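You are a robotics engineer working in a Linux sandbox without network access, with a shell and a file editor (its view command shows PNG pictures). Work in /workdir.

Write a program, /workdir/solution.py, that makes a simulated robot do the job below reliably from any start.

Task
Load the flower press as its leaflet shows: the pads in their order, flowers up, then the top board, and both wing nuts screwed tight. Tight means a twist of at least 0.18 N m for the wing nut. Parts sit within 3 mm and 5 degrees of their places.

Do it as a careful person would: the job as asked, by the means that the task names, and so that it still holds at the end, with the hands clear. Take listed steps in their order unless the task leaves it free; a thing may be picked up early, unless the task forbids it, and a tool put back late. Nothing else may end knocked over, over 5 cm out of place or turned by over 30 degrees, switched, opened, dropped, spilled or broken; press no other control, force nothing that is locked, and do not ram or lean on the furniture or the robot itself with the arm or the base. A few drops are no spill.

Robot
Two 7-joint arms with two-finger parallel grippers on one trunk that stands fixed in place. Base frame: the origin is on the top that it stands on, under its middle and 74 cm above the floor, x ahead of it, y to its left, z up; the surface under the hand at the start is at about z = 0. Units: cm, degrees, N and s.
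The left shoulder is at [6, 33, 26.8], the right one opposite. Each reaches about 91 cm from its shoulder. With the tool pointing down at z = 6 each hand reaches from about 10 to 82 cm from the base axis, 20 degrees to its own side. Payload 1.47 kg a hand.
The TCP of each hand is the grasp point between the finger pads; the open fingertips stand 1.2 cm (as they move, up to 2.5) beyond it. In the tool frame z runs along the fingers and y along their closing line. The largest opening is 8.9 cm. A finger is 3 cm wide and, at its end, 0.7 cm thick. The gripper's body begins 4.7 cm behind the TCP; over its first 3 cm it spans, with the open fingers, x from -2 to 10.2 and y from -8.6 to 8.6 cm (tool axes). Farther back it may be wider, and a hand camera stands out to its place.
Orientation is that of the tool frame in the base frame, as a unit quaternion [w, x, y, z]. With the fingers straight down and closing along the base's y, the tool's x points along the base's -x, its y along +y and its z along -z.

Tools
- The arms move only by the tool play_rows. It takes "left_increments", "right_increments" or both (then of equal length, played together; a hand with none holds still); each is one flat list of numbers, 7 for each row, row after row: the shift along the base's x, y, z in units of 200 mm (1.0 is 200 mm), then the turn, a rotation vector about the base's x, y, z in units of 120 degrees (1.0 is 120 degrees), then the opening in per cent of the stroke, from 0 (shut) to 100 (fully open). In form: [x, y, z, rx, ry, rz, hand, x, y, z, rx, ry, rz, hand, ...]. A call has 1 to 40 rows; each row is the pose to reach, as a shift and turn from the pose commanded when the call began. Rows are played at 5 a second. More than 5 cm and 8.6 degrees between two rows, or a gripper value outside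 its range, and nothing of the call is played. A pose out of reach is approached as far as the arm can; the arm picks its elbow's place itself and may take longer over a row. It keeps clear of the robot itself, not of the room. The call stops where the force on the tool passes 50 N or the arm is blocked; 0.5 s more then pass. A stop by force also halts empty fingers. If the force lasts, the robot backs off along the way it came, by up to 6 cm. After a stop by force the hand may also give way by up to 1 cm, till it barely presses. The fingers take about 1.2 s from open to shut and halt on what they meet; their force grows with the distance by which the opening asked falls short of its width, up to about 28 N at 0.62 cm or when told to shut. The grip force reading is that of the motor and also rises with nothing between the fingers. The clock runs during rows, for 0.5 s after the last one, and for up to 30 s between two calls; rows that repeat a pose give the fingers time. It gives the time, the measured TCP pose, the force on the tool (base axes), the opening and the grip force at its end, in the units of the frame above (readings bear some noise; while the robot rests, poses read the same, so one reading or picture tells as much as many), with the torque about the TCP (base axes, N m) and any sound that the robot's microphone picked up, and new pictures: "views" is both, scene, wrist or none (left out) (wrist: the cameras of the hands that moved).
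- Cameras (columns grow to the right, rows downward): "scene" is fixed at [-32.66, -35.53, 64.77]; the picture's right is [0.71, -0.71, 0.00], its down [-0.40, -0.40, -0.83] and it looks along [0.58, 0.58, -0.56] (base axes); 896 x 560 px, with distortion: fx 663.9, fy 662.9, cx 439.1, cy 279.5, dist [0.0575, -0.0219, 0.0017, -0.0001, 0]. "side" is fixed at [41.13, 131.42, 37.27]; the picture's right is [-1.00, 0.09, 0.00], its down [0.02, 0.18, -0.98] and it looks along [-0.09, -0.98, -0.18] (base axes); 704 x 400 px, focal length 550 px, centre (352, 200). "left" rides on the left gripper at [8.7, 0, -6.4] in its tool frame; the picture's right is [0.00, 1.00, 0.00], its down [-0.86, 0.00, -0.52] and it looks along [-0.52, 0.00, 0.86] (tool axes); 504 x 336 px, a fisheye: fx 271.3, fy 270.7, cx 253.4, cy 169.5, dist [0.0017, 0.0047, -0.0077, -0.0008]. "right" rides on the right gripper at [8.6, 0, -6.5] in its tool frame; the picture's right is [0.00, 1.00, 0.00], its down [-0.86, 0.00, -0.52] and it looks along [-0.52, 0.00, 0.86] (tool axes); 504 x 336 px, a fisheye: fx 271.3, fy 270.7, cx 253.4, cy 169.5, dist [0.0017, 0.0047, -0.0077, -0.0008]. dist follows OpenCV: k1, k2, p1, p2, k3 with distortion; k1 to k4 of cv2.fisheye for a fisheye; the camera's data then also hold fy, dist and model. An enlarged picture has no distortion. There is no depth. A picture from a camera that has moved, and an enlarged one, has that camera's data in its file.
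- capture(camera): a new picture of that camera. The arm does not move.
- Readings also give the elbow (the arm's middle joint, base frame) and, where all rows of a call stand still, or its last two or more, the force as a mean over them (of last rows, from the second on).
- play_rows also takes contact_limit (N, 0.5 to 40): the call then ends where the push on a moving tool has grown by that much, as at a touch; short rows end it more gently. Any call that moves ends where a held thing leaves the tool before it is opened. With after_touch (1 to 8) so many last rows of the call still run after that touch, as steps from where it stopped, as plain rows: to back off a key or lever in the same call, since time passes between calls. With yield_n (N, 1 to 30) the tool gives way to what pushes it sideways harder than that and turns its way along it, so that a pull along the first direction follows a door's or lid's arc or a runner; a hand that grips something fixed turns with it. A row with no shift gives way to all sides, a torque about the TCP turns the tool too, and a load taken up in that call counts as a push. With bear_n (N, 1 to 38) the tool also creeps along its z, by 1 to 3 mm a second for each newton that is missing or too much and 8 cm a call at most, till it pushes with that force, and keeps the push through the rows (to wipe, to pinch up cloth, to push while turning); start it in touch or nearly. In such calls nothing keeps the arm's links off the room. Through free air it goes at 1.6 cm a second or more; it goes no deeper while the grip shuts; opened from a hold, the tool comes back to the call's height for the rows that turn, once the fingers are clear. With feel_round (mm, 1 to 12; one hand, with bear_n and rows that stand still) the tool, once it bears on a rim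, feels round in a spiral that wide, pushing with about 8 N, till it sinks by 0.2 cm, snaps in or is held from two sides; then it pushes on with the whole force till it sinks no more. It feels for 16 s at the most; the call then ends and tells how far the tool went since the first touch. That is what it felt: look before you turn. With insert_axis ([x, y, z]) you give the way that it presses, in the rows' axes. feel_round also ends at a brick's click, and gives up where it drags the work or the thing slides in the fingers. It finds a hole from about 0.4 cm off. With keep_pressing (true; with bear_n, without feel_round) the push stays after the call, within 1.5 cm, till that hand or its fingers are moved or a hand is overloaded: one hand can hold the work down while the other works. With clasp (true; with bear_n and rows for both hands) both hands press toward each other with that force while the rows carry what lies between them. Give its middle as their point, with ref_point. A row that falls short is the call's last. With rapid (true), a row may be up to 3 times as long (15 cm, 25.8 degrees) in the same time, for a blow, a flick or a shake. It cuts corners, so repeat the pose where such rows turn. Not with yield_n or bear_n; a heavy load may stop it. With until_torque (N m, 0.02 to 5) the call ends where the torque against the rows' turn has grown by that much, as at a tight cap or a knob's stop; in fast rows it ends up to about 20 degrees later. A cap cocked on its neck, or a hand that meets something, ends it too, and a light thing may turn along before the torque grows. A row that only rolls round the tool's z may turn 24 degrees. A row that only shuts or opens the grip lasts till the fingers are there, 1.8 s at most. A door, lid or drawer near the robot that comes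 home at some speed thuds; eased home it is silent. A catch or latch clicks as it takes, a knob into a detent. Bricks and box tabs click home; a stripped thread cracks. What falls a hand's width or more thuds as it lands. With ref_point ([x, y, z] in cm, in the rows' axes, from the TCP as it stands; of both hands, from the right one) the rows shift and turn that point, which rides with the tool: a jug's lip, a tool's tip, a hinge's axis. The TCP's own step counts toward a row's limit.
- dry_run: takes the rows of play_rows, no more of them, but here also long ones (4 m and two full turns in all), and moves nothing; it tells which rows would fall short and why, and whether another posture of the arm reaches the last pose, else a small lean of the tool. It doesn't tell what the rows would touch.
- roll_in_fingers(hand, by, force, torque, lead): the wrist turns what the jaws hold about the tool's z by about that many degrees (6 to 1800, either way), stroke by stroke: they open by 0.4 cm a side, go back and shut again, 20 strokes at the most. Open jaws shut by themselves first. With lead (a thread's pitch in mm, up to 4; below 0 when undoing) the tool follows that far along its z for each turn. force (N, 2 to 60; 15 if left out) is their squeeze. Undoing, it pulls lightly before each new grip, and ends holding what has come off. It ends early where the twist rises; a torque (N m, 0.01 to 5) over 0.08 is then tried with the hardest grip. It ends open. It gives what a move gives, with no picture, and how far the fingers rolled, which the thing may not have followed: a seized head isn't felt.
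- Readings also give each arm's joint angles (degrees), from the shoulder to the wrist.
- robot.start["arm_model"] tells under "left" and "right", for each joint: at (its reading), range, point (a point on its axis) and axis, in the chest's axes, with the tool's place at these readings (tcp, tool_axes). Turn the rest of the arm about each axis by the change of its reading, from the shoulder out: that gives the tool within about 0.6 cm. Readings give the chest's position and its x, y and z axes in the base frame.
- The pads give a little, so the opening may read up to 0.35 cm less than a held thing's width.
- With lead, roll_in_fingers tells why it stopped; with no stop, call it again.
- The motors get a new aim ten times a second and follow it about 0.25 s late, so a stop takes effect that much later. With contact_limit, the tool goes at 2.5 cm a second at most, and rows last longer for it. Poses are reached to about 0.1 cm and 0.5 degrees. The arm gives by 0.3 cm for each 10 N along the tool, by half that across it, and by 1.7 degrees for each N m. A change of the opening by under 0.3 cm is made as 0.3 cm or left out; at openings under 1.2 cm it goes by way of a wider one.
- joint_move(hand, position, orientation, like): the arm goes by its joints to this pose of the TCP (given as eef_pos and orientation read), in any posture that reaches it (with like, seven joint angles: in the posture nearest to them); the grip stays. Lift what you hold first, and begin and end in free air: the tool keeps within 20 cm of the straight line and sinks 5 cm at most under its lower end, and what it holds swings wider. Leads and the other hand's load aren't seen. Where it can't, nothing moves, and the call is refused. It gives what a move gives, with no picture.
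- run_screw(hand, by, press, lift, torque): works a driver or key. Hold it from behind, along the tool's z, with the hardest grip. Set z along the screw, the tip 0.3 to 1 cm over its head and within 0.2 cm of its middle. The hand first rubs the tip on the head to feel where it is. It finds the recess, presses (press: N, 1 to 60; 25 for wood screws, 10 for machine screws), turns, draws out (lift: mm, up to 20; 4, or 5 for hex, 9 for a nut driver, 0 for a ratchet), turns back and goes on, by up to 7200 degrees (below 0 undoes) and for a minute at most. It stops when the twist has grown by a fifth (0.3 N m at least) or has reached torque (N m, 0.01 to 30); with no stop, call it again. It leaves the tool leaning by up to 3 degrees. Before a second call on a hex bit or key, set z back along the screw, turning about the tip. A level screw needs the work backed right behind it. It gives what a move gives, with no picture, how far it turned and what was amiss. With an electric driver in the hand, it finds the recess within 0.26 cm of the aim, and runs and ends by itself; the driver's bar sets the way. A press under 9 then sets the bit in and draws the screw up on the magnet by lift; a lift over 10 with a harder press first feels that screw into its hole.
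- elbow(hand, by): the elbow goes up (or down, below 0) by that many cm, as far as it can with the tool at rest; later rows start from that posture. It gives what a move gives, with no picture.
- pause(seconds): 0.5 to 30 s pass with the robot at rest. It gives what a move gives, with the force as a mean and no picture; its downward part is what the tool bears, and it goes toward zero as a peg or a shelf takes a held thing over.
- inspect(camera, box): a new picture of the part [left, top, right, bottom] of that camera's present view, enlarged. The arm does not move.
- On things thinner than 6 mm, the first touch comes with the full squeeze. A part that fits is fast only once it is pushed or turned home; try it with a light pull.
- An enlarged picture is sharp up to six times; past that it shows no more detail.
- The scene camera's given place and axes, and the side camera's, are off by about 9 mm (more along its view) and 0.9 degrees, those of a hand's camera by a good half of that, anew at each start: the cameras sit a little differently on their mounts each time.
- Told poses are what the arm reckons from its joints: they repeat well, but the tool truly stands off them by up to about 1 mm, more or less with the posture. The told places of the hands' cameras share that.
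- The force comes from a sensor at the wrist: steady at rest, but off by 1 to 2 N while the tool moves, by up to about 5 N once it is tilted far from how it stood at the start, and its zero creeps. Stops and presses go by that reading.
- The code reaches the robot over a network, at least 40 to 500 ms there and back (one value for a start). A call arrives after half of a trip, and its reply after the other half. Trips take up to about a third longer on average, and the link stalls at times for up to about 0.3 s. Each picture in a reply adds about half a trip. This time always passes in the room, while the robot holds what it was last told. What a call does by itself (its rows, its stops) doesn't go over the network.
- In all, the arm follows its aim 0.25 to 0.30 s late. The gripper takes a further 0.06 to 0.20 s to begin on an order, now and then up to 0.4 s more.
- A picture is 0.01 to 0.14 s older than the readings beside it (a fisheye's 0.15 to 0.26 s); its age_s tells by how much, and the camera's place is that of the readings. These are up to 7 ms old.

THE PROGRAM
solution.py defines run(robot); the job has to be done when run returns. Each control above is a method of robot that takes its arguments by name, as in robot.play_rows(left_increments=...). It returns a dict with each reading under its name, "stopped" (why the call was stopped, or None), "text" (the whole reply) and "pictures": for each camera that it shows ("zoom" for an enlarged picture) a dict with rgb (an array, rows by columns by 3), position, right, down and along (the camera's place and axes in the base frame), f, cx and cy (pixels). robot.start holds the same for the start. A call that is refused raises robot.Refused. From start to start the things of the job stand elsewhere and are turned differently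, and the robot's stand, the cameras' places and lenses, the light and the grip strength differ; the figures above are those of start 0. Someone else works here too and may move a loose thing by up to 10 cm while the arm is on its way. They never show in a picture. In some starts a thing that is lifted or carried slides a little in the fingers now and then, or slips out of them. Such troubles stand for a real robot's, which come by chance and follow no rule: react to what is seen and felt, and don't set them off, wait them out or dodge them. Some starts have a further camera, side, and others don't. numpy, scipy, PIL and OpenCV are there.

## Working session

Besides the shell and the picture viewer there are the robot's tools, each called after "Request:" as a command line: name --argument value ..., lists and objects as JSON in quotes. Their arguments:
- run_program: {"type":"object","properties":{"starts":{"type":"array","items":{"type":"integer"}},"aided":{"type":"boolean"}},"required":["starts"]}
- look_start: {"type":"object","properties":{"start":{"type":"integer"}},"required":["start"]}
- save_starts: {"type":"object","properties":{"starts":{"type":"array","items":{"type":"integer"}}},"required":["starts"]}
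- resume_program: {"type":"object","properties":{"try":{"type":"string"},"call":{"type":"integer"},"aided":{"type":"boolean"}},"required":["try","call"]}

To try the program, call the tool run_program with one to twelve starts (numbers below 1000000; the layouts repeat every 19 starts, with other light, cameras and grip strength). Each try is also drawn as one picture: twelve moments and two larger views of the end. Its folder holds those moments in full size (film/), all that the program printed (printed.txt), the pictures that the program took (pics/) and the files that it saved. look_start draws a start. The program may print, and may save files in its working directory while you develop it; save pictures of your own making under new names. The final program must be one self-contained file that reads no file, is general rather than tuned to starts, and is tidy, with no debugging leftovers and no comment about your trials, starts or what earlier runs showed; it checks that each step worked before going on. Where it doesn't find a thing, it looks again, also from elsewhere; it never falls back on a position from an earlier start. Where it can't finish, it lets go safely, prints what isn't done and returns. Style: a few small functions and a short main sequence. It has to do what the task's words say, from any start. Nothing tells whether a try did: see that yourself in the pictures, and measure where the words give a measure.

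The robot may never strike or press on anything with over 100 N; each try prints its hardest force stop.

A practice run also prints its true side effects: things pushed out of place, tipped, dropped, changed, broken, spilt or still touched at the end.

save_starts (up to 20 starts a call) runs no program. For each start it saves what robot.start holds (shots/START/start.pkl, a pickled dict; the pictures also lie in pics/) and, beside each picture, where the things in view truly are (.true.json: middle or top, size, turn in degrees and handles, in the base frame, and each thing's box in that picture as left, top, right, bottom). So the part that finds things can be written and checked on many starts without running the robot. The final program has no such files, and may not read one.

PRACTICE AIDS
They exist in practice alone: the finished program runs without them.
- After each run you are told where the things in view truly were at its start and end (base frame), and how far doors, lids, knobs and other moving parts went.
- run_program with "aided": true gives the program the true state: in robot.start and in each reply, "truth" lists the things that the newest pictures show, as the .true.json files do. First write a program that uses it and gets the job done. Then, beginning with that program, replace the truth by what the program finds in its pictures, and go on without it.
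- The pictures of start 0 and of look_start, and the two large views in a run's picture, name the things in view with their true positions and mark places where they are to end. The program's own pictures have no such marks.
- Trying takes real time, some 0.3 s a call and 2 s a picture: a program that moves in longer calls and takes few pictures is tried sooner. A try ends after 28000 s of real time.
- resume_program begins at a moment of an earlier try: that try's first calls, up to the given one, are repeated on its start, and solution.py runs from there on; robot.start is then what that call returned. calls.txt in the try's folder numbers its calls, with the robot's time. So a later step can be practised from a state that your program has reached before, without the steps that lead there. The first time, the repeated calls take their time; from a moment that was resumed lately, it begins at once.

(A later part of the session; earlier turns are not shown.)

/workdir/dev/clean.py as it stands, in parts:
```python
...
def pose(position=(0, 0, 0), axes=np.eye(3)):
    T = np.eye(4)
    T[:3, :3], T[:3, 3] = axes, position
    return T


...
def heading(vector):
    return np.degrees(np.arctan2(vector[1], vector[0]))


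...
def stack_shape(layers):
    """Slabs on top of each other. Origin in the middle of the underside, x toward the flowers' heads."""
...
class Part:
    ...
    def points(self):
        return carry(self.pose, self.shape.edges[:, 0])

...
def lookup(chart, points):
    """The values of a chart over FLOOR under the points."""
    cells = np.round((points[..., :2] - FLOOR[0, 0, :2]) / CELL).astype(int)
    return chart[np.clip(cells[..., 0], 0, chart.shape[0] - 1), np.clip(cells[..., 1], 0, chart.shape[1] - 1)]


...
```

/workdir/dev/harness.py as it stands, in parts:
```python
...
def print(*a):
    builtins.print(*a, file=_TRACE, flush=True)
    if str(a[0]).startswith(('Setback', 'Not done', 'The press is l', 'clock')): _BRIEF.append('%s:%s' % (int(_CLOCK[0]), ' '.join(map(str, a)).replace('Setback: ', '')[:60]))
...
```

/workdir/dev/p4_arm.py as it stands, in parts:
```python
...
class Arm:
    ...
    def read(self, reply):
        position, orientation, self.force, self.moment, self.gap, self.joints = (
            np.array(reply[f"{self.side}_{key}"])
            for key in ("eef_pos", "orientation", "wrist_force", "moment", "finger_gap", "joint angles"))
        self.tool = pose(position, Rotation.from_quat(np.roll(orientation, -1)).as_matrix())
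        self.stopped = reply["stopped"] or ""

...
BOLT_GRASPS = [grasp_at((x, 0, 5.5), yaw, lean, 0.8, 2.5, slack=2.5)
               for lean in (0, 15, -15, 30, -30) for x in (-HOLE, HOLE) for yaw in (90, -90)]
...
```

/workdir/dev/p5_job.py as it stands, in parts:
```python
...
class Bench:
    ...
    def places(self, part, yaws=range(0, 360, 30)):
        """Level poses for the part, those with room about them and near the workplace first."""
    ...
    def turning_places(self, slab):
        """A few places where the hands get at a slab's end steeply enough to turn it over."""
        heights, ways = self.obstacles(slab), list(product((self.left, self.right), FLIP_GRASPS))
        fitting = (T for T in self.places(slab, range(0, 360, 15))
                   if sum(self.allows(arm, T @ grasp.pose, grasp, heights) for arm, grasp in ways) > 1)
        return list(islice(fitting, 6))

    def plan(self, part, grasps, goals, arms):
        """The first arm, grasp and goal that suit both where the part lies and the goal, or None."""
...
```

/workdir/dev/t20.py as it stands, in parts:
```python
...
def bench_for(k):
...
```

```bash
cd /workdir/dev; cat p2_see.py p3_find.py
```

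```text
# ---------------------------------------------------------------- seeing

MOUNT = np.array([0.3, 0.3, 0.3, 0.5, 0.5, 0.5])
Match = namedtuple("Match", "view part points pixels normals weights")


class View:
    """A picture of a hand camera. The mount is that camera's measured offset, in the tool's axes."""

    def __init__(self, picture, tool, gap, mount):
        self.lens, self.tool, self.mount, self.fingers = picture, tool, mount, finger_shape(gap)
        self.image = cv2.GaussianBlur(np.float32(picture["rgb"]), (0, 0), 0.7)
        axes = Rotation.from_matrix(np.array([picture[k] for k in ("right", "down", "along")]).T)
        self.told = inv(tool) @ pose(picture["position"], axes.as_matrix())

    @property
    def eye(self):
        return carry(self.tool, self.told[:3, 3] + self.mount[:3])

    def project(self, points):
        lens = self.lens
        local = (points - self.eye) @ (self.tool @ turn(*self.mount[3:]) @ self.told)[:3, :3]
        scale = 1 / np.maximum(local[..., 2], 1e-3)
        if lens.get("model") == "fisheye":
            off = norm(local[..., :2], axis=-1) + 1e-9
            angle = np.arctan2(off, local[..., 2])
            scale = angle * np.polyval([*lens["dist"][::-1], 1], np.minimum(angle, 1.2) ** 2) / off
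        return local[..., :2] * scale[..., None] * [lens["f"], lens.get("fy", lens["f"])] + [lens["cx"], lens["cy"]]

    def shows(self, points, parts=()):
        pixels = self.project(points)
        shown = ((pixels > 3) & (pixels < np.array(self.image.shape[1::-1]) - 4)).all(-1)
        for part in (Part("fingers", self.fingers, self.tool), *parts):
            shown[shown] = part.entry(self.eye, points[shown]) == 1
        return shown

    def sample(self, pixels):
        return cv2.remap(self.image, np.float32(pixels), None, cv2.INTER_LINEAR, borderMode=cv2.BORDER_REPLICATE)

    def colours(self, points):
        return self.sample(self.project(points).reshape(-1, points.shape[-2], 2)).reshape(points.shape)

    def onto(self, points, z):
        """Where the lines of sight through the points meet the level z."""
        rays = points - self.eye
        return self.eye + rays * (z - self.eye[2]) / rays[..., 2:]


def match(view, part, reach, others=()):
    """Looks for a step in colour across each edge of the part, within reach (cm) of where it should be."""
    points, directions = part.shape.outline(part.pose, view.eye)
    shown = view.shows(carry(part.pose, points), [other for other in others if other is not part])
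    points, directions = points[shown], directions[shown]
    if len(points) < 8:
        return Match(view, part, points[:0], np.zeros((0, 2)), np.zeros((0, 2)), np.zeros(0))
    pixels = view.project(carry(part.pose, points))
    along = view.project(carry(part.pose, points + 0.01 * directions)) - pixels
    along /= norm(along, axis=1, keepdims=True) + 1e-12
    normals = along[:, ::-1] * [1, -1]
    reach = max(1.5, reach * view.lens["f"] / norm(part.pose[:3, 3] - view.eye))
    steps = np.arange(-round(reach) * 2 - 4, round(reach) * 2 + 5) / 2
    lines = pixels[:, None] + steps[:, None] * normals[:, None]
    profile = sum(view.sample(lines + k * along[:, None]) for k in (-1, 0, 1)) / 3
    slope = norm(profile[:, 2:] - profile[:, :-2], axis=2)
    left, middle, right = slope[:, :-2], slope[:, 1:-1], slope[:, 2:]
    peaks = np.sqrt(middle) * (middle > left) * (middle >= right) * np.exp(-(steps[2:-2] / reach) ** 2)
    best = np.arange(len(points)), peaks.argmax(1)
    fine = (right - left)[best] / np.maximum((2 * middle - left - right)[best], 1e-6) / 4
    found = pixels + (steps[2:-2][best[1]] + np.clip(fine, -0.25, 0.25))[:, None] * normals
    return Match(view, part, points, found, normals, np.clip(middle[best] / 8 - 0.3, 0, 1) * (peaks[best] > 0))


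def misses(m):
    return ((m.pixels - m.view.project(carry(m.part.pose, m.points))) * m.normals).sum(1)


def solve(matches, priors, tolerance, mount=None):
    """Moves the parts, and the camera's mount if it is given, so that their edges meet the matches."""
    slots = {part: slice(6 * i, 6 * i + 6) for i, part in enumerate(priors)}
    stiffness = 1 / np.r_[np.ravel([part.spread for part in priors]), MOUNT if mount is not None else MOUNT * 1e-6] ** 2
    for _ in range(4):
        offsets = [twist(inv(prior) @ part.pose) for part, prior in priors.items()]
        H, g = np.diag(stiffness), -stiffness * np.r_[np.ravel(offsets), np.zeros(6) if mount is None else mount]
        for m in matches:
            world, error = carry(m.part.pose, m.points), misses(m)
            moved = m.view.project(world[:, None] + 0.01 * np.eye(3)) - m.view.project(world)[:, None]
            rate = 100 * (moved * m.normals[:, None]).sum(2)
            J = np.zeros((len(error), len(g)))
            for slot, T, origin, sign in ((slots.get(m.part), m.part.pose, m.part.pose[:3, 3], 1),
                                          (slice(-6, None), m.view.tool, m.view.eye, -1)):
                if slot:
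                    J[:, slot] = sign * np.c_[rate @ T[:3, :3], np.radians(np.cross(world - origin, rate)) @ T[:3, :3]]
            scale = np.maximum(0.6, tolerance * norm(rate, axis=1))
            weights = m.weights / (1 + (error / scale) ** 2) ** 2 / scale ** 2 / 4
            H, g = H + J.T @ (weights[:, None] * J), g + J.T @ (weights * error)
        step = np.linalg.solve(H, g)
        for part, slot in slots.items():
            part.pose = part.pose @ pose(step[slot][:3]) @ turn(*step[slot][3:])
        if mount is not None:
            mount += step[-6:]


def fit(parts, views, reach=0.6, others=(), mount=None):
    """Fits the parts to the views and returns the share of their edges that was found."""
    priors = {part: part.pose for part in parts}
    for near in reach * np.array([1, 0.7, 0.45, 0.25, 0.12]):
        matches = [match(view, part, near, [*parts, *others]) for view in views for part in parts]
        solve(matches, priors, near / 2, mount)
    found = np.concatenate([m.weights * (abs(misses(m)) < max(1, m.view.lens["f"] / 500)) for m in matches])
    return found.sum() / max(len(found), 40)


def ranked(options):
    return sorted(options, key=itemgetter(0), reverse=True)


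def search(view, shape, poses, radius, cell, keep):
    """Slides the shape, in each of the poses, over the view as seen from above; returns the best places."""
    centre, span = poses[0][:3, 3], round(radius / cell)
    margin = round(norm(shape.edges[:, 0], axis=1).max() * 1.6 / cell)
    axis = np.arange(-span - margin, span + margin + 1) * cell
    floor = centre + grid(axis, axis, [0])[:, :, 0]
    image, shown = view.colours(floor), view.shows(floor)
    dx, dy = (cv2.Sobel(image, -1, *order) / 8 for order in ((0, 1), (1, 0)))
    responses = []
    for angle in np.radians(np.arange(0, 180, 15)):
        across = norm(dy * np.cos(angle) - dx * np.sin(angle), axis=2)
        along = norm(dx * np.cos(angle) + dy * np.sin(angle), axis=2)
        sharp = np.clip((across - 2 * along - 1) / 8, 0, 1)
        sharp = cv2.GaussianBlur(cv2.dilate(np.float32(sharp), np.ones((3, 3))), (0, 0), 0.7)
        responses.append(np.where(shown, sharp, np.float32(0.35)))
    found = []
    for T in poses:
        points, directions = shape.outline(T, view.eye)
        a, b = (view.onto(carry(T, points + k * directions), centre[2])[:, :2] for k in (0, 0.01))
        cells = np.clip(np.round((a - centre[:2]) / cell).astype(int) + margin, 0, 2 * margin)
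        bins = np.round(heading((b - a).T) / 15).astype(int) % 12
        score = sum(responses[k][i:i + 2 * span + 1, j:j + 2 * span + 1] for k, (i, j) in zip(bins, cells)) / len(a)
        for i, j in np.argwhere((score == cv2.dilate(score, np.ones((15, 15)))) & (score > 0.4)):
            found.append((score[i, j], shift((i - span) * cell, (j - span) * cell) @ T))
    return ranked(found)[:keep]



# ---------------------------------------------------------------- finding the parts

CELL = 0.2
FLOOR = grid(np.arange(2, 52, CELL), np.arange(-36, 62, CELL), [0])[:, :, 0]
FACE = Shape(1.0).marking(rectangle(LENGTH, WIDTH), 0)
FACE.marking(rectangle(LENGTH, WIDTH)[[1, 2]], 0).marking(rectangle(LENGTH, WIDTH)[[3, 0]], 0)
SLABS = {name: stack_shape([name]) for name in KINDS}
NUT = nut_shape()
BOLT = Shape(0.15).prism(circle(0.4), -1.6, -0.25, rims=False).marking(circle(0.3), 0)


def lookup(chart, points):
    """The values of a chart over FLOOR under the points."""
    cells = np.round((points[..., :2] - FLOOR[0, 0, :2]) / CELL).astype(int)
    return chart[np.clip(cells[..., 0], 0, chart.shape[0] - 1), np.clip(cells[..., 1], 0, chart.shape[1] - 1)]


def widen(chart, by):
    size = 2 * round(by / CELL) + 1
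    return cv2.dilate(np.float32(chart), cv2.getStructuringElement(cv2.MORPH_ELLIPSE, (size, size)))


def height_chart(parts):
    heights, sky = np.zeros(FLOOR.shape[:2]), np.array([0, 0, 1e5])
    for part in parts:
        near = norm(FLOOR[..., :2] - part.pose[:2, 3], axis=2) < LENGTH * 0.7
        heights[near] = np.maximum(heights[near], sky[2] * (1 - part.entry(sky, FLOOR[near])))
    return heights


def find_ground(views):
    """The level of the table and of the green craft board, as a chart over FLOOR."""
    floor = FLOOR + [0, 0, MAT_HEIGHT]
    layers = [np.where(view.shows(floor)[..., None], view.colours(floor), np.nan) for view in views]
    red, green, blue = np.moveaxis(np.ma.median(np.ma.masked_invalid(layers), 0).filled(0), -1, 0)
    mask = np.uint8((green > 1.18 * red) & (green > blue) & (blue > 0.55 * green))
    _, labels, stats, _ = cv2.connectedComponentsWithStats(cv2.morphologyEx(mask, cv2.MORPH_OPEN, np.ones((3, 3))))
    cells = np.argwhere((labels > 0) & (stats[labels, cv2.CC_STAT_AREA] > 12 / CELL ** 2))
    need(len(cells), "the craft board is not in sight")
    corners = cv2.boxPoints(cv2.minAreaRect(np.int32(cells[:, ::-1])))
    return cv2.fillConvexPoly(np.zeros_like(mask), np.int32(corners * 16), 1, shift=4) * MAT_HEIGHT


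def lay_flat(part, ground, tolerance):
    """Holds the part to the ground in later fits, if that bears it level and it lies about so."""
    level = shift(*part.pose[:2, 3]) @ turn(z=heading(part.pose[:, 0])) @ turn(x=180 * (tilt(part.pose) > 90))
    height = lookup(ground, part.points).max()
    level, borne = grounded(part.shape, level, height), lookup(ground, level[:2, 3] + circle(1.5)).min() == height
    flat = borne and abs(carry(level, part.shape.edges[:, 0]) - part.points).max() < tolerance
    if flat:
        part.pose, part.spread = level, FLAT
    return flat


def identify(views, face, others=(), names=KINDS):
    """Tells by its colours which slab shows a face at this pose, and which way round it lies: (misfit, name, pose)."""
    spots = (grid([-8.4, -6.7, 6.7, 8.4], [-2, -1.3, 1.3, 2]), grid([-5.5, -3, -1, 1], [-2.1, 2.1]),
             circle(0.75, 3.4), circle(0.75, -3.4))
    colours = []
    for spot in spots:
        points = carry(face, np.c_[spot.reshape(-1, 2), np.full(spot.size // 2, 0.05)])
        seen = np.concatenate([view.colours(points)[view.shows(points, others)] for view in views])
        colours.append(np.median(seen, 0) if len(seen) else [np.nan] * 3)
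    options = []
    for name in names:
        thickness, body, card, petal = KINDS[name]
        for expected, doubt, T in (([body, card, petal, card], 0, shift(z=-thickness)),
                                   ([body, card, card, petal], 0, shift(z=-thickness) @ turn(z=180)),
                                   ([body] * 4, 0.02, turn(x=180))):
            ratios = np.ma.masked_invalid(np.log(np.add(colours, 50) / np.add(expected, 50)))
            options.append((doubt + (ratios.std() + ratios.mask.mean() / 3 if ratios.count() else 1), name, face @ T))
    return min(options, key=itemgetter(0))


def find_faces(view, level=1.6):
    """Poses of what looks like a slab's upper face, about flat and near this level."""
    centre = pose(view.onto(carry(view.tool, [7, 0, 0]), level))
    faces = []
    for score, T in search(view, FACE, [centre @ turn(z=a) for a in range(0, 180, 3)], 28, CELL, 300):
        if score > 0.76 and all(apart(T, other) > 4 for other in faces):
            faces.append(T)
    return faces


def appraise(views, face, spread=LOOSE):
    """Names and fits the slab with this upper face: (merit, part)."""
    for reach in (0.8, 0.5):
        misfit, name, T = identify(views, face)
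        part = Part(name, SLABS[name], T, spread)
        share = fit([part], views, reach)
        face = part.pose @ inv(T) @ face
    return share - 2 * misfit, part


def refit(part, views, others=()):
    """Fits a slab or stack, if need be from several poses near its own; returns the share of its edges found."""
    best, nudges = (-1, None), product((0, -0.6, 0.6), (0, -6, 6))
    ray = (part.middle - views[0].eye) / norm(part.middle - views[0].eye)
    if part.spread is HELD:
        starts = [part.pose @ shift(x) for x in sorted(range(-7, 8), key=abs)]
    elif part.spread is FLAT:
        starts = [part.pose @ shift(y=step) @ turn(z=angle / 2) for step, angle in nudges]
    else:
        starts = [pose(step * ray) @ part.pose @ turn(x=angle) for step, angle in nudges]
    for part.pose in starts:
        fit([part], views, 0.8, others)
        best = max(best, (fit([part], views, 0.3, others), part.pose), key=itemgetter(0))
        if best[0] > (0.72 if part.spread is LOOSE else 0.85):
            break
    share, part.pose = best
    return share


def settle(part, views, ground, others=()):
    """Fits a slab or stack, flat on the ground unless it clearly lies otherwise; returns the share of edges found."""
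    start, part.spread = part.pose, LOOSE
    share = refit(part, views, others)
    options = [] if lay_flat(part, ground, 0.5) else [(share - 0.15, part.pose, LOOSE)]
    for part.pose in (start, part.pose):
        if lay_flat(part, ground, 0.7):
            options.append((refit(part, views, others), part.pose, FLAT))
    _, part.pose, part.spread = ranked(options)[0]
    return fit([part], views, 0.3, others)


def calibrate(views, mount, ground):
    """Finds the camera's offset from the slabs that the views show, and from the levels that they lie on."""
    parts, matches = {}, []
    for merit, part, view in ranked((*appraise([v], face, LYING), v) for v in views for face in find_faces(v)):
        first = parts.get(part.name, part)
        if merit > 0.35 and apart(first.pose, part.pose) < 2.5:
            parts[part.name], m = first, match(view, part, 0.2)
            way = np.sign(first.pose[:3, 0] @ part.pose[:3, 0])
            matches.append(m._replace(part=first, points=m.points * [way, way, 1]))
    need(len(parts) > 2, "too few parts are in sight")
    for tolerance in (1, 0.3, 0.1):
        solve(matches, {part: part.pose for part in parts.values()}, tolerance, mount)
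    need(sum(lay_flat(part, ground, 2.5) for part in parts.values()) > 1, "too few parts lie flat")
    for tolerance in (1, 0.3):
        solve(matches, {part: part.pose for part in parts.values()}, tolerance, mount)
    return fit(list(parts.values()), views, 0.3, mount=mount)


def find_slabs(views, levels, leaflet):
    """The best candidate for each kind of slab, by name. What shows beyond this x is a picture on the leaflet."""
    faces, slabs = [], {}
    for view, level in product(views, levels):
        faces += [T for T in find_faces(view, level) if all(apart(T, other) > 0.5 for other in faces)]
    for merit, part in ranked(appraise(views, face) for face in faces):
        wanted = merit > 0.2 and part.middle[0] < leaflet and part.name not in slabs
        if wanted and refit(part, views, list(slabs.values())) > 0.5:
            slabs[part.name] = part
    return slabs


def rests(part, heights, tolerance):
    """Whether the part lies on what the chart shows, neither sunk into it nor floating over it."""
    gaps = part.points[:, 2] - lookup(heights, part.points)
    return np.percentile(gaps, 10) > -tolerance and gaps.min() < tolerance


def find_tumbled(views, name, spot, heights, others):
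    """The slab of this name near the spot, however it lies, or None. The last two views are close ones."""
    turns = [turn(z=yaw) @ turn(x=roll) for yaw, roll in product(range(0, 180, 4), range(0, 360, 20))]
    faces, found = (shift(z=KINDS[name].thickness), turn(x=180)), [(0.5, None)]
    for view, z in product(views[-2:], (1, 3, 5.5, 8)):
        hits = search(view, SLABS[name], [shift(*spot[:2], z) @ T for T in turns], 12, 0.25, 200)
        slabs = [Part(name, SLABS[name], T) for _, T in hits]
        for slab in [slab for slab in slabs if rests(slab, heights, 1.5)][:10]:
            fit([slab], views, 0.8, others)
            sides = [identify(views, slab.pose @ face, [slab, *others], [name]) for face in faces]
            misfit, _, slab.pose = min(sides, key=itemgetter(0))
            found.append(((fit([slab], views, 0.4, others) - 2 * misfit) * rests(slab, heights, 0.5), slab))
    return ranked(found)[0][1]


def find_nut_spots(views, parts, levels):
    """Places above the levels where the views agree on a small thing yellower than its surroundings, best first."""
    points = FLOOR + (np.nan_to_num(levels) + 0.7)[..., None] * [0, 0, 1]
    shown = np.array([view.shows(points, parts) for view in views]) & np.isfinite(levels)
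    red, green, blue = np.moveaxis([view.colours(points) + 10 for view in views], -1, 0)
    yellow = np.maximum(100 * np.log((red + green) / blue), 20)
    usual = np.max([median_filter(yellow, size) for size in ((1, 45, 1), (1, 1, 45))], 0)
    brass = shown * np.clip((yellow - 20 - usual) / 30, 0, 1)
    near, far = (cv2.GaussianBlur(brass.sum(0) / (shown.sum(0) + 0.5), (0, 0), r / CELL) for r in (0.7, 2.5))
    votes = np.float32(near - 1.5 * far)
    peaks = (votes == widen(votes, 1.5)) & (votes > 0.05)
    return points[peaks][np.argsort(-votes[peaks])]


def rest_on(nut, view, levels, tolerance=0.7):
    """Size tells distance only roughly: slides the nut along the line of sight onto a level that is near."""
    rise = min(np.array(levels) - nut.points[:, 2].min(), key=abs)
    if abs(rise) < tolerance:
        nut.pose = pose(view.onto(nut.middle, nut.middle[2] + rise) - nut.middle) @ nut.pose


def locate(part, view, poses, radius, others=(), keep=6):
    """Puts a small part where it fits best within the radius of the poses; returns the share of its edges found."""
    best = (0, part.pose)
    for _, part.pose in search(view, part.shape, poses, radius, 0.07, keep):
        fit([part], [view], 0.35, others)
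        best = max(best, (fit([part], [view], 0.12, others), part.pose), key=itemgetter(0))
    share, part.pose = best
    return share


def turned_about(T):
    return [T @ turn(z=angle) for angle in (0, -4, 4)]


def find_nut(view, spot, ground, others):
    """The nut near this spot, however it lies, or None."""
    upright = [turn(z=a) for a in range(0, 180, 6)]
    tipped = [turn(z=a) @ turn(y=b) @ turn(z=c) for a, b, c in
              product(range(0, 360, 20), range(20, 160, 20), range(0, 180, 22))]
    found = [(0.62, None)]
    for turns in (upright, tipped):
        nut = Part("wing nut", NUT, pose(spot))
        found.append((locate(nut, view, [pose(spot) @ T @ shift(z=-1) for T in turns], 1.6, others, 10), nut))
        rest_on(nut, view, lookup(ground, nut.points))
        if found[-1][0] > 0.66:
            break
    return ranked(found)[0][1]
```

```bash
cd /workdir/dev; cat harness.py; cat build.sh; cat t65.py; cat t20.py; cat preset.py; cat recheck.py; ls ../runs/044_start88 ../runs/044_start88/film
```

```text
# ======== development harness (not part of the final program)
import pickle, time, inspect as _inspect
np.set_printoptions(precision=2, suppress=True, linewidth=220)
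_LOG, _TRUTH, _CLOCK = [], {}, [0]
import builtins
_TRACE, _BRIEF = open('trace.txt', 'w'), []
def print(*a):
    builtins.print(*a, file=_TRACE, flush=True)
    if str(a[0]).startswith(('Setback', 'Not done', 'The press is l', 'clock')): _BRIEF.append('%s:%s' % (int(_CLOCK[0]), ' '.join(map(str, a)).replace('Setback: ', '')[:60]))
def _where():
    return '<'.join(f.function for f in _inspect.stack()[2:7] if f.function not in ('call', 'glide', 'swing', '_call', '<genexpr>', '_wrapped', '<lambda>', 'attempt', 'run', '_run'))
_old_call = Arm.call
def _call(self, name, **k):
    r = _old_call(self, name, **k)
    s = self.side; _CLOCK[0] = r.get('clock', _CLOCK[0])
    if _CLOCK[0] > 1700: raise SystemExit('clock cap')
    nuts = [t for t in r.get('truth') or [] if t['name'] == 'wing nut']
    for t in r.get('truth') or []: _TRUTH[t['name']] = t
    if nuts: _TRUTH['nuts'] = nuts
    if name in ('capture', 'inspect'):
        _LOG.append(dict(tag=_where(), cam=s, pic=list(r['pictures'].values())[0], tool=self.tool, gap=self.gap, mount=self.mount.copy(), truth=r.get('truth'), clock=_CLOCK[0]))
        print('   . %s pic %d %s' % (_CLOCK[0], len(_LOG) - 1, _where()))
    elif name != 'pause':
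        q = r[s + '_orientation']; T = pose(r[s + '_eef_pos'], Rotation.from_quat(np.roll(q, -1)).as_matrix())
        extra = [l[:150] for l in r['text'].split('\n') if l and not l.startswith(('left_', 'right_', 'clock', 'chest', 'stopped', 'truth', 'hardest', 'stops so')) and 'joints allow' not in l]
        print('   . %s %s %s %s yaw %.0f lean %.0f F %s Mz %.2f gap %.2f J %s %s %s' % (_CLOCK[0], s[0], _where(), np.array(r[s + '_eef_pos']), heading(T[:, 1]) + 90, 180 - tilt(T), np.array(r[s + '_wrist_force']), r[s + '_moment'][2], r[s + '_finger_gap'], np.round(r[s + '_joint angles']).astype(int), (r['stopped'] or '')[11:75], extra or ''))
    return r
Arm.call = _call
def _err(p):
    if p.shape is NUT:
        c = carry(p.pose, [0, 0, 1.1]); ts = _TRUTH.get('nuts')
        t = min(ts, key=lambda t: norm(c - t['centre'])) if ts else None
    else:
        t = _TRUTH.get(BASE if p.name == 'press' else p.name); c = carry(p.pose, [0, 0, 4 if p.name in ('press', BASE) else KINDS[p.name].thickness / 2])
    return '%s %s y%.0f t%.0f%s%s' % (p.name[:6], c, heading(p.pose[:, 0]), tilt(p.pose), ' F' * (p.spread is FLAT), '' if t is None else ' err %s y%.1f t%d' % (c - t['centre'], wrap(2 * (heading(p.pose[:, 0]) - t['yaw'])) / 2, t['tilt']))
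def _wrap(owner, name, after):
    old = owner[name] if isinstance(owner, dict) else getattr(owner, name)
    def _wrapped(*a, **k):
        t = time.process_time(); r = old(*a, **k); text = after(r, *a, **k)
        if text: print('%s %s [%.1fs] %s' % (_CLOCK[0], name, time.process_time() - t, text))
        return r
    owner.__setitem__(name, _wrapped) if isinstance(owner, dict) else setattr(owner, name, _wrapped)
_G = globals()
_wrap(Bench, 'survey', lambda r, b: 'mount %s layers %d\n      ' % (b.left.mount, len(b.layers)) + '\n      '.join(_err(p) for p in b.parts()))
_wrap(Bench, 'look_again', lambda r, b, p: _err(p))
_wrap(Bench, 'appraise_press', lambda r, b, v, l, T: r[0] and '%d %.2f %s' % (len(l), r[0], _err(r[1])))
_wrap(Bench, 'plan', lambda r, b, p, *a: p.name + (' none' if r is None else ' %s grasp %s w%.1f goal %s y%.0f t%.0f' % (r[0].side, twist(r[1].pose @ turn(x=180)), r[1].width, r[2][:3, 3], heading(r[2][:, 0]), tilt(r[2]))))
_wrap(_G, 'find_tumbled', lambda r, *a: str(r and _err(r)))
_wrap(_G, 'calibrate', lambda r, *a: '%.2f' % r)
_wrap(_G, 'find_nut', lambda r, v, s, *a: '%s -> %s' % (s, r and _err(r)))
_wrap(_G, 'thread_slab', lambda r, b, s, g: '%s grip %s press %s' % (r, twist(g @ turn(x=180) @ turn(z=180 * (g[0, 0] < 0))), _err(b.press)))
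_wrap(_G, 'thread_nut', lambda r, b, n, g, s: '%s bolt-seat %s' % (r, n.pose[:2, 3] - s[:2, 3]))
for _n in ('set_out_base', 'load', 'start_nut', 'tighten'): _wrap(_G, _n, lambda r, b, **k: '==> %s %s' % (r, k))
_wrap(_G, 'locate', lambda r, p, v, *a: _inspect.stack()[2].function == 'thread_nut' and '%s %.2f in tool %s' % (p.name, r, twist(inv(v.tool @ shift(z=2.68) @ turn(x=180)) @ p.pose @ turn(z=180 * (p.pose[:, 0] @ v.tool[:, 0] < 0)))))
_run = run
def run(robot):
    try: _run(robot)
    except SystemExit: print('Not done: clock cap')
    finally:
        pickle.dump(_LOG, open('log.pkl', 'wb')); print('clock', _CLOCK[0], 'cpu %.0f' % time.process_time()); builtins.print(' | '.join(_BRIEF[:5] + ['...'] * (len(_BRIEF) > 8) + _BRIEF[5:][-3:]))
#!/bin/bash
cd /workdir; cat dev/p1_geo.py dev/p2_see.py dev/p3_find.py dev/p4_arm.py dev/p5_job.py > dev/clean.py
if [ "$1" = clean ]; then cp dev/clean.py solution.py; elif [ -n "$1" ]; then cat dev/clean.py dev/harness.py "${@/#/dev/}" > solution.py; else cat dev/clean.py dev/harness.py > solution.py; fi
python3 -m py_compile solution.py && wc -l dev/clean.py
from lg import *
import pickle,time
class R:
    start=pickle.load(open('/workdir/shots/57/start.pkl','rb'))
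b=Bench(R)
L=load_log('039_start57'); views=[e['view'] for e in L[:5]]; b.ground=find_ground(views)
b.press=Part('press',stack_shape(b.layers),shift(27.96,-23.05)@turn(z=-61),FLAT)
def S(n,x,y,z,yaw): return Part(n,SLABS[n],shift(x,y,z)@turn(z=yaw))
rest={n:S(n,*p) for n,p in (('cornflower pad',(33.7,35.4,.8,0)),('dog rose pad',(33.7,17.4,.8,0)),('plain pad',(33.7,26.4,.8,0)),('top board',(38.3,-7.7,.6,-84)))}
b.nuts=[Part('wing nut',NUT,shift(14.6,-11.6)),Part('wing nut',NUT,shift(22.1,-3.1,.8))]
def show(self,part,grasps,goals):
    p=self.plan(part,grasps,goals,(self.left,self.right))
    print('  %.1fs'%(time.time()-t), p and (p[0].side, p[1].width, twist(p[1].pose), p[2][:3,3], round(heading(p[2][:,0])), round(tilt(p[2]))))
    self.goal=p and p[2]
Bench.relocate=show
name='buttercup pad'
for T in (shift(30,8,1.7)@turn(x=180),shift(32.3,-20.23,1.9)@turn(z=120)@turn(x=-161)):
  for k in range(3):
    s=Part(name,SLABS[name],T); b.slabs={name:s,**rest}; t=time.time()
    b.set_aside(s,SLAB_GRASPS + FACE_DOWN_GRASPS + EDGE_GRASPS); T=b.goal
    if T is None or tilt(T)<90: break
  print()
print([(T[:2,3],round(heading(T[:,0]))) for T in b.turning_places(s)], len(b.places(s,range(0,360,15))))
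import pickle,json,glob,time,sys
exec(open('/workdir/dev/clean.py').read()); np.set_printoptions(precision=1,suppress=True,linewidth=200)
class R:
    class Refused(Exception): pass
def bench_for(k):
    r=R(); r.start=pickle.load(open(f'/workdir/shots/{k}/start.pkl','rb')); b=Bench(r); th={}; nuts=[]
    for f in glob.glob(f'/workdir/shots/{k}/pics/*.true.json'):
        for t in json.load(open(f))['things']:
            if t['name']=='wing nut':
                if all(t['centre']!=n['centre'] for n in nuts): nuts.append(t)
            else: th[t['name']]=t
    m=th['craft board']; l=carry(inv(pose(m['centre'])@turn(z=m['yaw'])),FLOOR); b.ground=((abs(l[...,0])<22.5)&(abs(l[...,1])<14.75))*.8
    def P(t,h):
        o=[pose(t['centre'])@turn(z=t['yaw'])@turn(*np.array(a)*t['tilt'])@shift(z=-h) for a in((1,0,0),(-1,0,0),(0,1,0),(0,-1,0))]
        g=grid([-9,-4,0,4,9],[-2.8,2.8],[0]).reshape(-1,3) if h!=1.1 else np.c_[circle(.9),np.zeros(24)]
        return min(o,key=lambda T:abs((carry(T,g)[:,2]-lookup(b.ground,carry(T,g))).min()))
    b.press=Part('press',SLABS[BASE],P(th[BASE],4)); b.slabs={n:Part(n,SLABS[n],P(th[n],KINDS[n].thickness/2)) for n in ORDER if n in th}
    b.nuts=[Part('wing nut',NUT,P(t,1.1)) for t in nuts]
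    return b
def show(p,plan): return '%s:'%p.name[:4]+('NONE' if plan is None else '%s%s'%(plan[0].side[0],twist(plan[1].pose@turn(x=180)@turn(z=180*(plan[1].pose[0,0]<0)))[[0,2,4]] ))
if __name__=='__main__':
  b=bench_for(0)
  for a in(b.left,b.right): T=a.forward(a.resting)[0]; print(T[:3,3],T[:3,2],a.forward(a.joints)[0][:3,3]-a.tool[:3,3])
  for k in range(19):
    b=bench_for(k); t=time.time(); plan=b.plan(b.press,BOLT_GRASPS,b.places(b.press)[:80],(b.left,b.right)); out=[show(b.press,plan)]
    if plan: b.press.pose=plan[2]@turn(z=180*(plan[2][0,0]<0)); out.append('to %s y%d'%(plan[2][:3,3],heading(plan[2][:,0])))
    for n in ORDER:
        if n in b.slabs: s=b.slabs.pop(n); p=b.plan(s,SLAB_GRASPS,[b.press.pose@shift(z=stack_height(b.layers))],[b.left]); out.append(show(s,p).replace('l[0.  2.3 0. ]','ok'))
        b.layers=b.layers+[n]; b.press.shape=stack_shape(b.layers)
    for n in b.nuts: out.append(show(n,b.plan(n,NUT_GRASPS[:2],[pose(b.bolt(1,7.25)[:3,3])@turn(z=y) for y in(90,-90)],[b.left]))+str(n.middle))
    print(k,'%.1fs'%(time.time()-t),*out)

# ======== resume preset (development only)
_P = {}
_old_init, _old_attempt, _SKIP = Bench.__init__, attempt, [0]
def _init(self, robot):
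    lines = open('/workdir/dev/preset.txt').read().strip().split('\n'); _P.update(eval(lines[0])); _SKIP[0] = _P.get('skip', 0); print(lines[0])
    open('/workdir/dev/preset.txt', 'w').write('\n'.join(lines[1:] or lines))
    st = pickle.load(open('/workdir/shots/%d/start.pkl' % _P['start'], 'rb'))
    for k in ('arm_model', 'pictures', 'chest position'): robot.start[k] = st[k]
    _old_init(self, robot)
    for a in (self.left, self.right): a.opening = min(OPEN, float(a.gap)); a.camera.told = View(st['pictures'][a.side], pose(st[a.side + '_eef_pos'], Rotation.from_quat(np.roll(st[a.side + '_orientation'], -1)).as_matrix()), 8, a.mount).told
    self.left.mount[:] = _P['mount']; self.calibrated = True; self.layers = list(KINDS)[:_P['layers']]
    x, y, z, yaw = _P['press']; self.press = Part('press', stack_shape(self.layers), shift(x, y, z) @ turn(z=yaw), FLAT)
Bench.__init__ = _init
def attempt(bench, step):
    _SKIP[0] -= 1
    if _SKIP[0] < -_P.get('steps', 99): raise SystemExit
    return _SKIP[0] >= 0 or _old_attempt(bench, step)

# ======== measure how much further the first nut turns once the second is tight (development only)
_old_tighten = tighten
def tighten(bench, end):
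    done = _old_tighten(bench, end)
    if done and end == 1:
        print('RECHECK')
        with suppress(Setback): _old_tighten(bench, -1)
    return done
../runs/044_start88:
calls.txt
film
film.png
log.pkl
pics
printed.txt
solution.py
trace.txt

../runs/044_start88/film:
00_0s.png
01_52s.png
02_86s.png
03_110s.png
04_173s.png
05_246s.png
06_372s.png
07_534s.png
08_748s.png
09_886s.png
10_1039s.png
11_1183s.png
```

View /workdir/runs/044_start88/film.png

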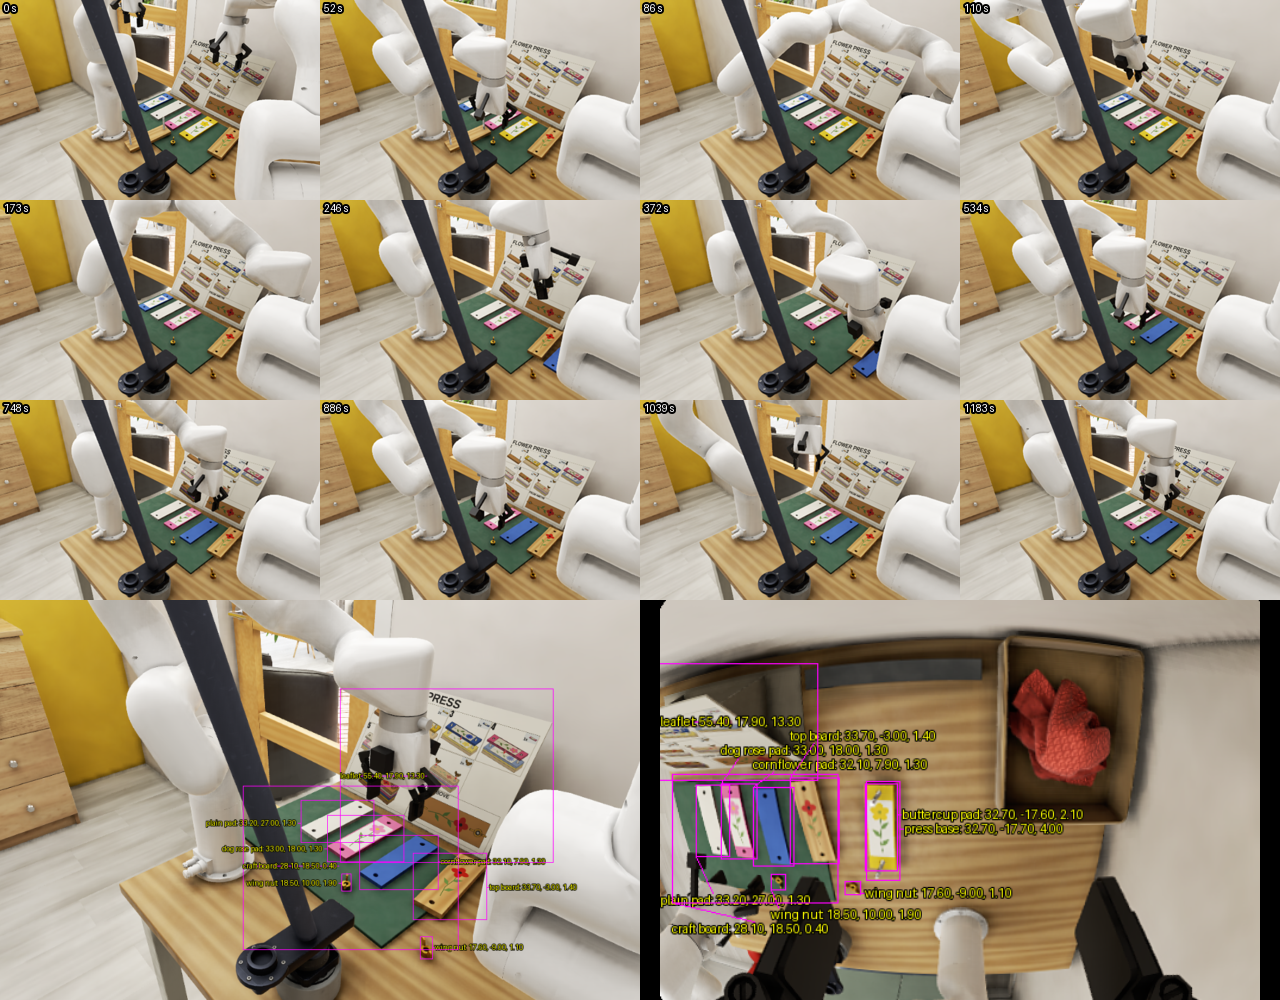

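```bash
cd /workdir/dev; cat lg.py; cat > t66.py <<'E'
import sys
exec(open('/workdir/dev/t20.py').read().split("if __name__")[0])
def staged(k):
    b=bench_for(k); plan=b.plan(b.press,BOLT_GRASPS,b.places(b.press)[:80],(b.left,b.right))
    p=b.press
    ok=p.pose[0,3]>22 and norm(p.points[:,:2]-b.left.foot,axis=1).min()>22 and np.ptp(lookup(b.ground,p.points))==0
    if plan and not ok: b.press.pose=plan[2]
    return b
if __name__=='__main__':
  for k in map(int,sys.argv[1:]):
    b=staged(k); out=[]; t=time.time()
    for n in ORDER:
        if n in b.slabs:
            s=b.slabs[n]
            if n!='plain pad':
                P=b.turning_places(s); out.append('%s:%d%s'%(n[:4],len(P),[(int(T[0,3]),int(T[1,3]),round(heading(T[:,0]))) for T in P[:1]]))
            b.slabs.pop(n)
        b.layers=b.layers+[n]; b.press.shape=stack_shape(b.layers)
    print(k,'%.0fs'%(time.time()-t),b.press.pose[:2,3],*out,flush=True)
E
./build.sh >/dev/null; (python3 t66.py 0 1 2 3 4 5 6 7 8 9 > /tmp/a.txt &  python3 t66.py 10 11 12 13 14 15 16 17 18 > /tmp/b.txt; wait); cat /tmp/a.txt /tmp/b.txt
```

```text
import sys, pickle, glob
sys.path.insert(0,'/workdir/dev')
from clean import *
import clean
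from PIL import Image
np.set_printoptions(precision=2, suppress=True, linewidth=220)
def load_log(run):
    L=pickle.load(open(glob.glob('/workdir/runs/%s*/log.pkl'%run)[0],'rb'))
    for e in L: e['view']=View(e['pic'],e['tool'],e['gap'],e['mount'])
    return L
def draw(view,parts,scale=2,others=()):
    im=cv2.resize(np.uint8(view.lens['rgb']),None,fx=scale,fy=scale,interpolation=cv2.INTER_CUBIC)
    for p in parts:
        pts,_=p.shape.outline(p.pose,view.eye); W=carry(p.pose,pts); W=W[view.shows(W,[o for o in parts if o is not p])]
        for u,v in view.project(W): cv2.circle(im,(int(round((u+.5)*scale-.5)),int(round((v+.5)*scale-.5))),1,(255,0,255),-1)
    return im
def save(ims,path,cols=3):
    h=max(i.shape[0] for i in ims); w=max(i.shape[1] for i in ims); rows=-(-len(ims)//cols)
    M=np.zeros((rows*h,cols*w,3),np.uint8)
    for k,i in enumerate(ims): M[k//cols*h:k//cols*h+i.shape[0],k%cols*w:k%cols*w+i.shape[1]]=i
    Image.fromarray(M).save(path)
0 5s [ 28. -23.] butt:2[(24, 6, 15)] corn:2[(24, 6, 15)] dog :6[(32, 10, 45)] top :6[(32, 12, -135)]
1 3s [ 32. -16.] butt:0[] corn:0[] dog :6[(28, -1, 180)] top :6[(28, 0, 0)]
2 5s [ 32. -24.] butt:6[(30, 6, -15)] corn:6[(30, 6, -15)] dog :6[(34, 7, 90)] top :6[(34, 6, 90)]
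3 5s [ 26. -22.] butt:6[(26, 6, 15)] corn:6[(26, 6, 15)] dog :6[(30, 10, 45)] top :6[(32, 11, -135)]
4 12s [34. -8.] butt:6[(30, -22, -15)] corn:6[(32, -24, 45)] dog :6[(32, -24, 45)] top :6[(34, 13, 0)]
5 9s [ 34. -21.] butt:6[(32, 11, -15)] corn:6[(32, 11, -15)] dog :6[(32, 11, -15)] top :6[(32, 4, -15)]
6 5s [ 30. -14.] butt:2[(34, 12, 0)] corn:2[(34, 12, 0)] dog :6[(34, 13, 0)] top :6[(34, 14, -135)]
7 5s [ 32. -23.] butt:6[(32, 5, -15)] corn:6[(32, 5, -15)] dog :6[(32, 7, -15)] top :6[(32, 4, 165)]
8 8s [ 30. -11.] butt:2[(30, -23, -15)] corn:2[(30, -23, -15)] dog :2[(30, -23, -15)] top :4[(30, -23, -15)]
9 5s [ 34. -21.] butt:6[(34, 13, 0)] corn:6[(34, 13, 0)] dog :6[(34, 15, 45)] top :6[(34, 13, 75)]
10 4s [ 32. -16.] butt:0[] corn:0[] dog :0[] top :6[(34, 15, 90)]
11 4s [ 34. -24.] butt:0[] corn:0[] dog :6[(32, 9, -15)] top :6[(32, 7, 45)]
12 5s [ 34. -17.] butt:0[] corn:0[] dog :6[(30, 11, 45)] top :6[(32, 7, 75)]
13 3s [ 26. -17.] butt:0[] corn:0[] dog :0[] top :6[(34, 12, -75)]
14 6s [ 32. -14.] butt:2[(26, 13, 45)] corn:2[(26, 13, 45)] dog :6[(26, 13, 45)] top :6[(32, 12, 45)]
15 4s [ 32. -14.] butt:0[] corn:0[] dog :0[] top :6[(30, -2, 15)]
16 4s [ 30. -20.] butt:0[] corn:0[] dog :6[(34, 12, 0)] top :6[(34, 7, 60)]
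17 5s [ 30. -12.] butt:0[] corn:0[] dog :0[] top :0[]
18 6s [ 34. -23.] butt:6[(34, 12, 0)] corn:6[(34, 12, 0)] dog :6[(32, 12, 60)] top :6[(34, 11, -120)]
```

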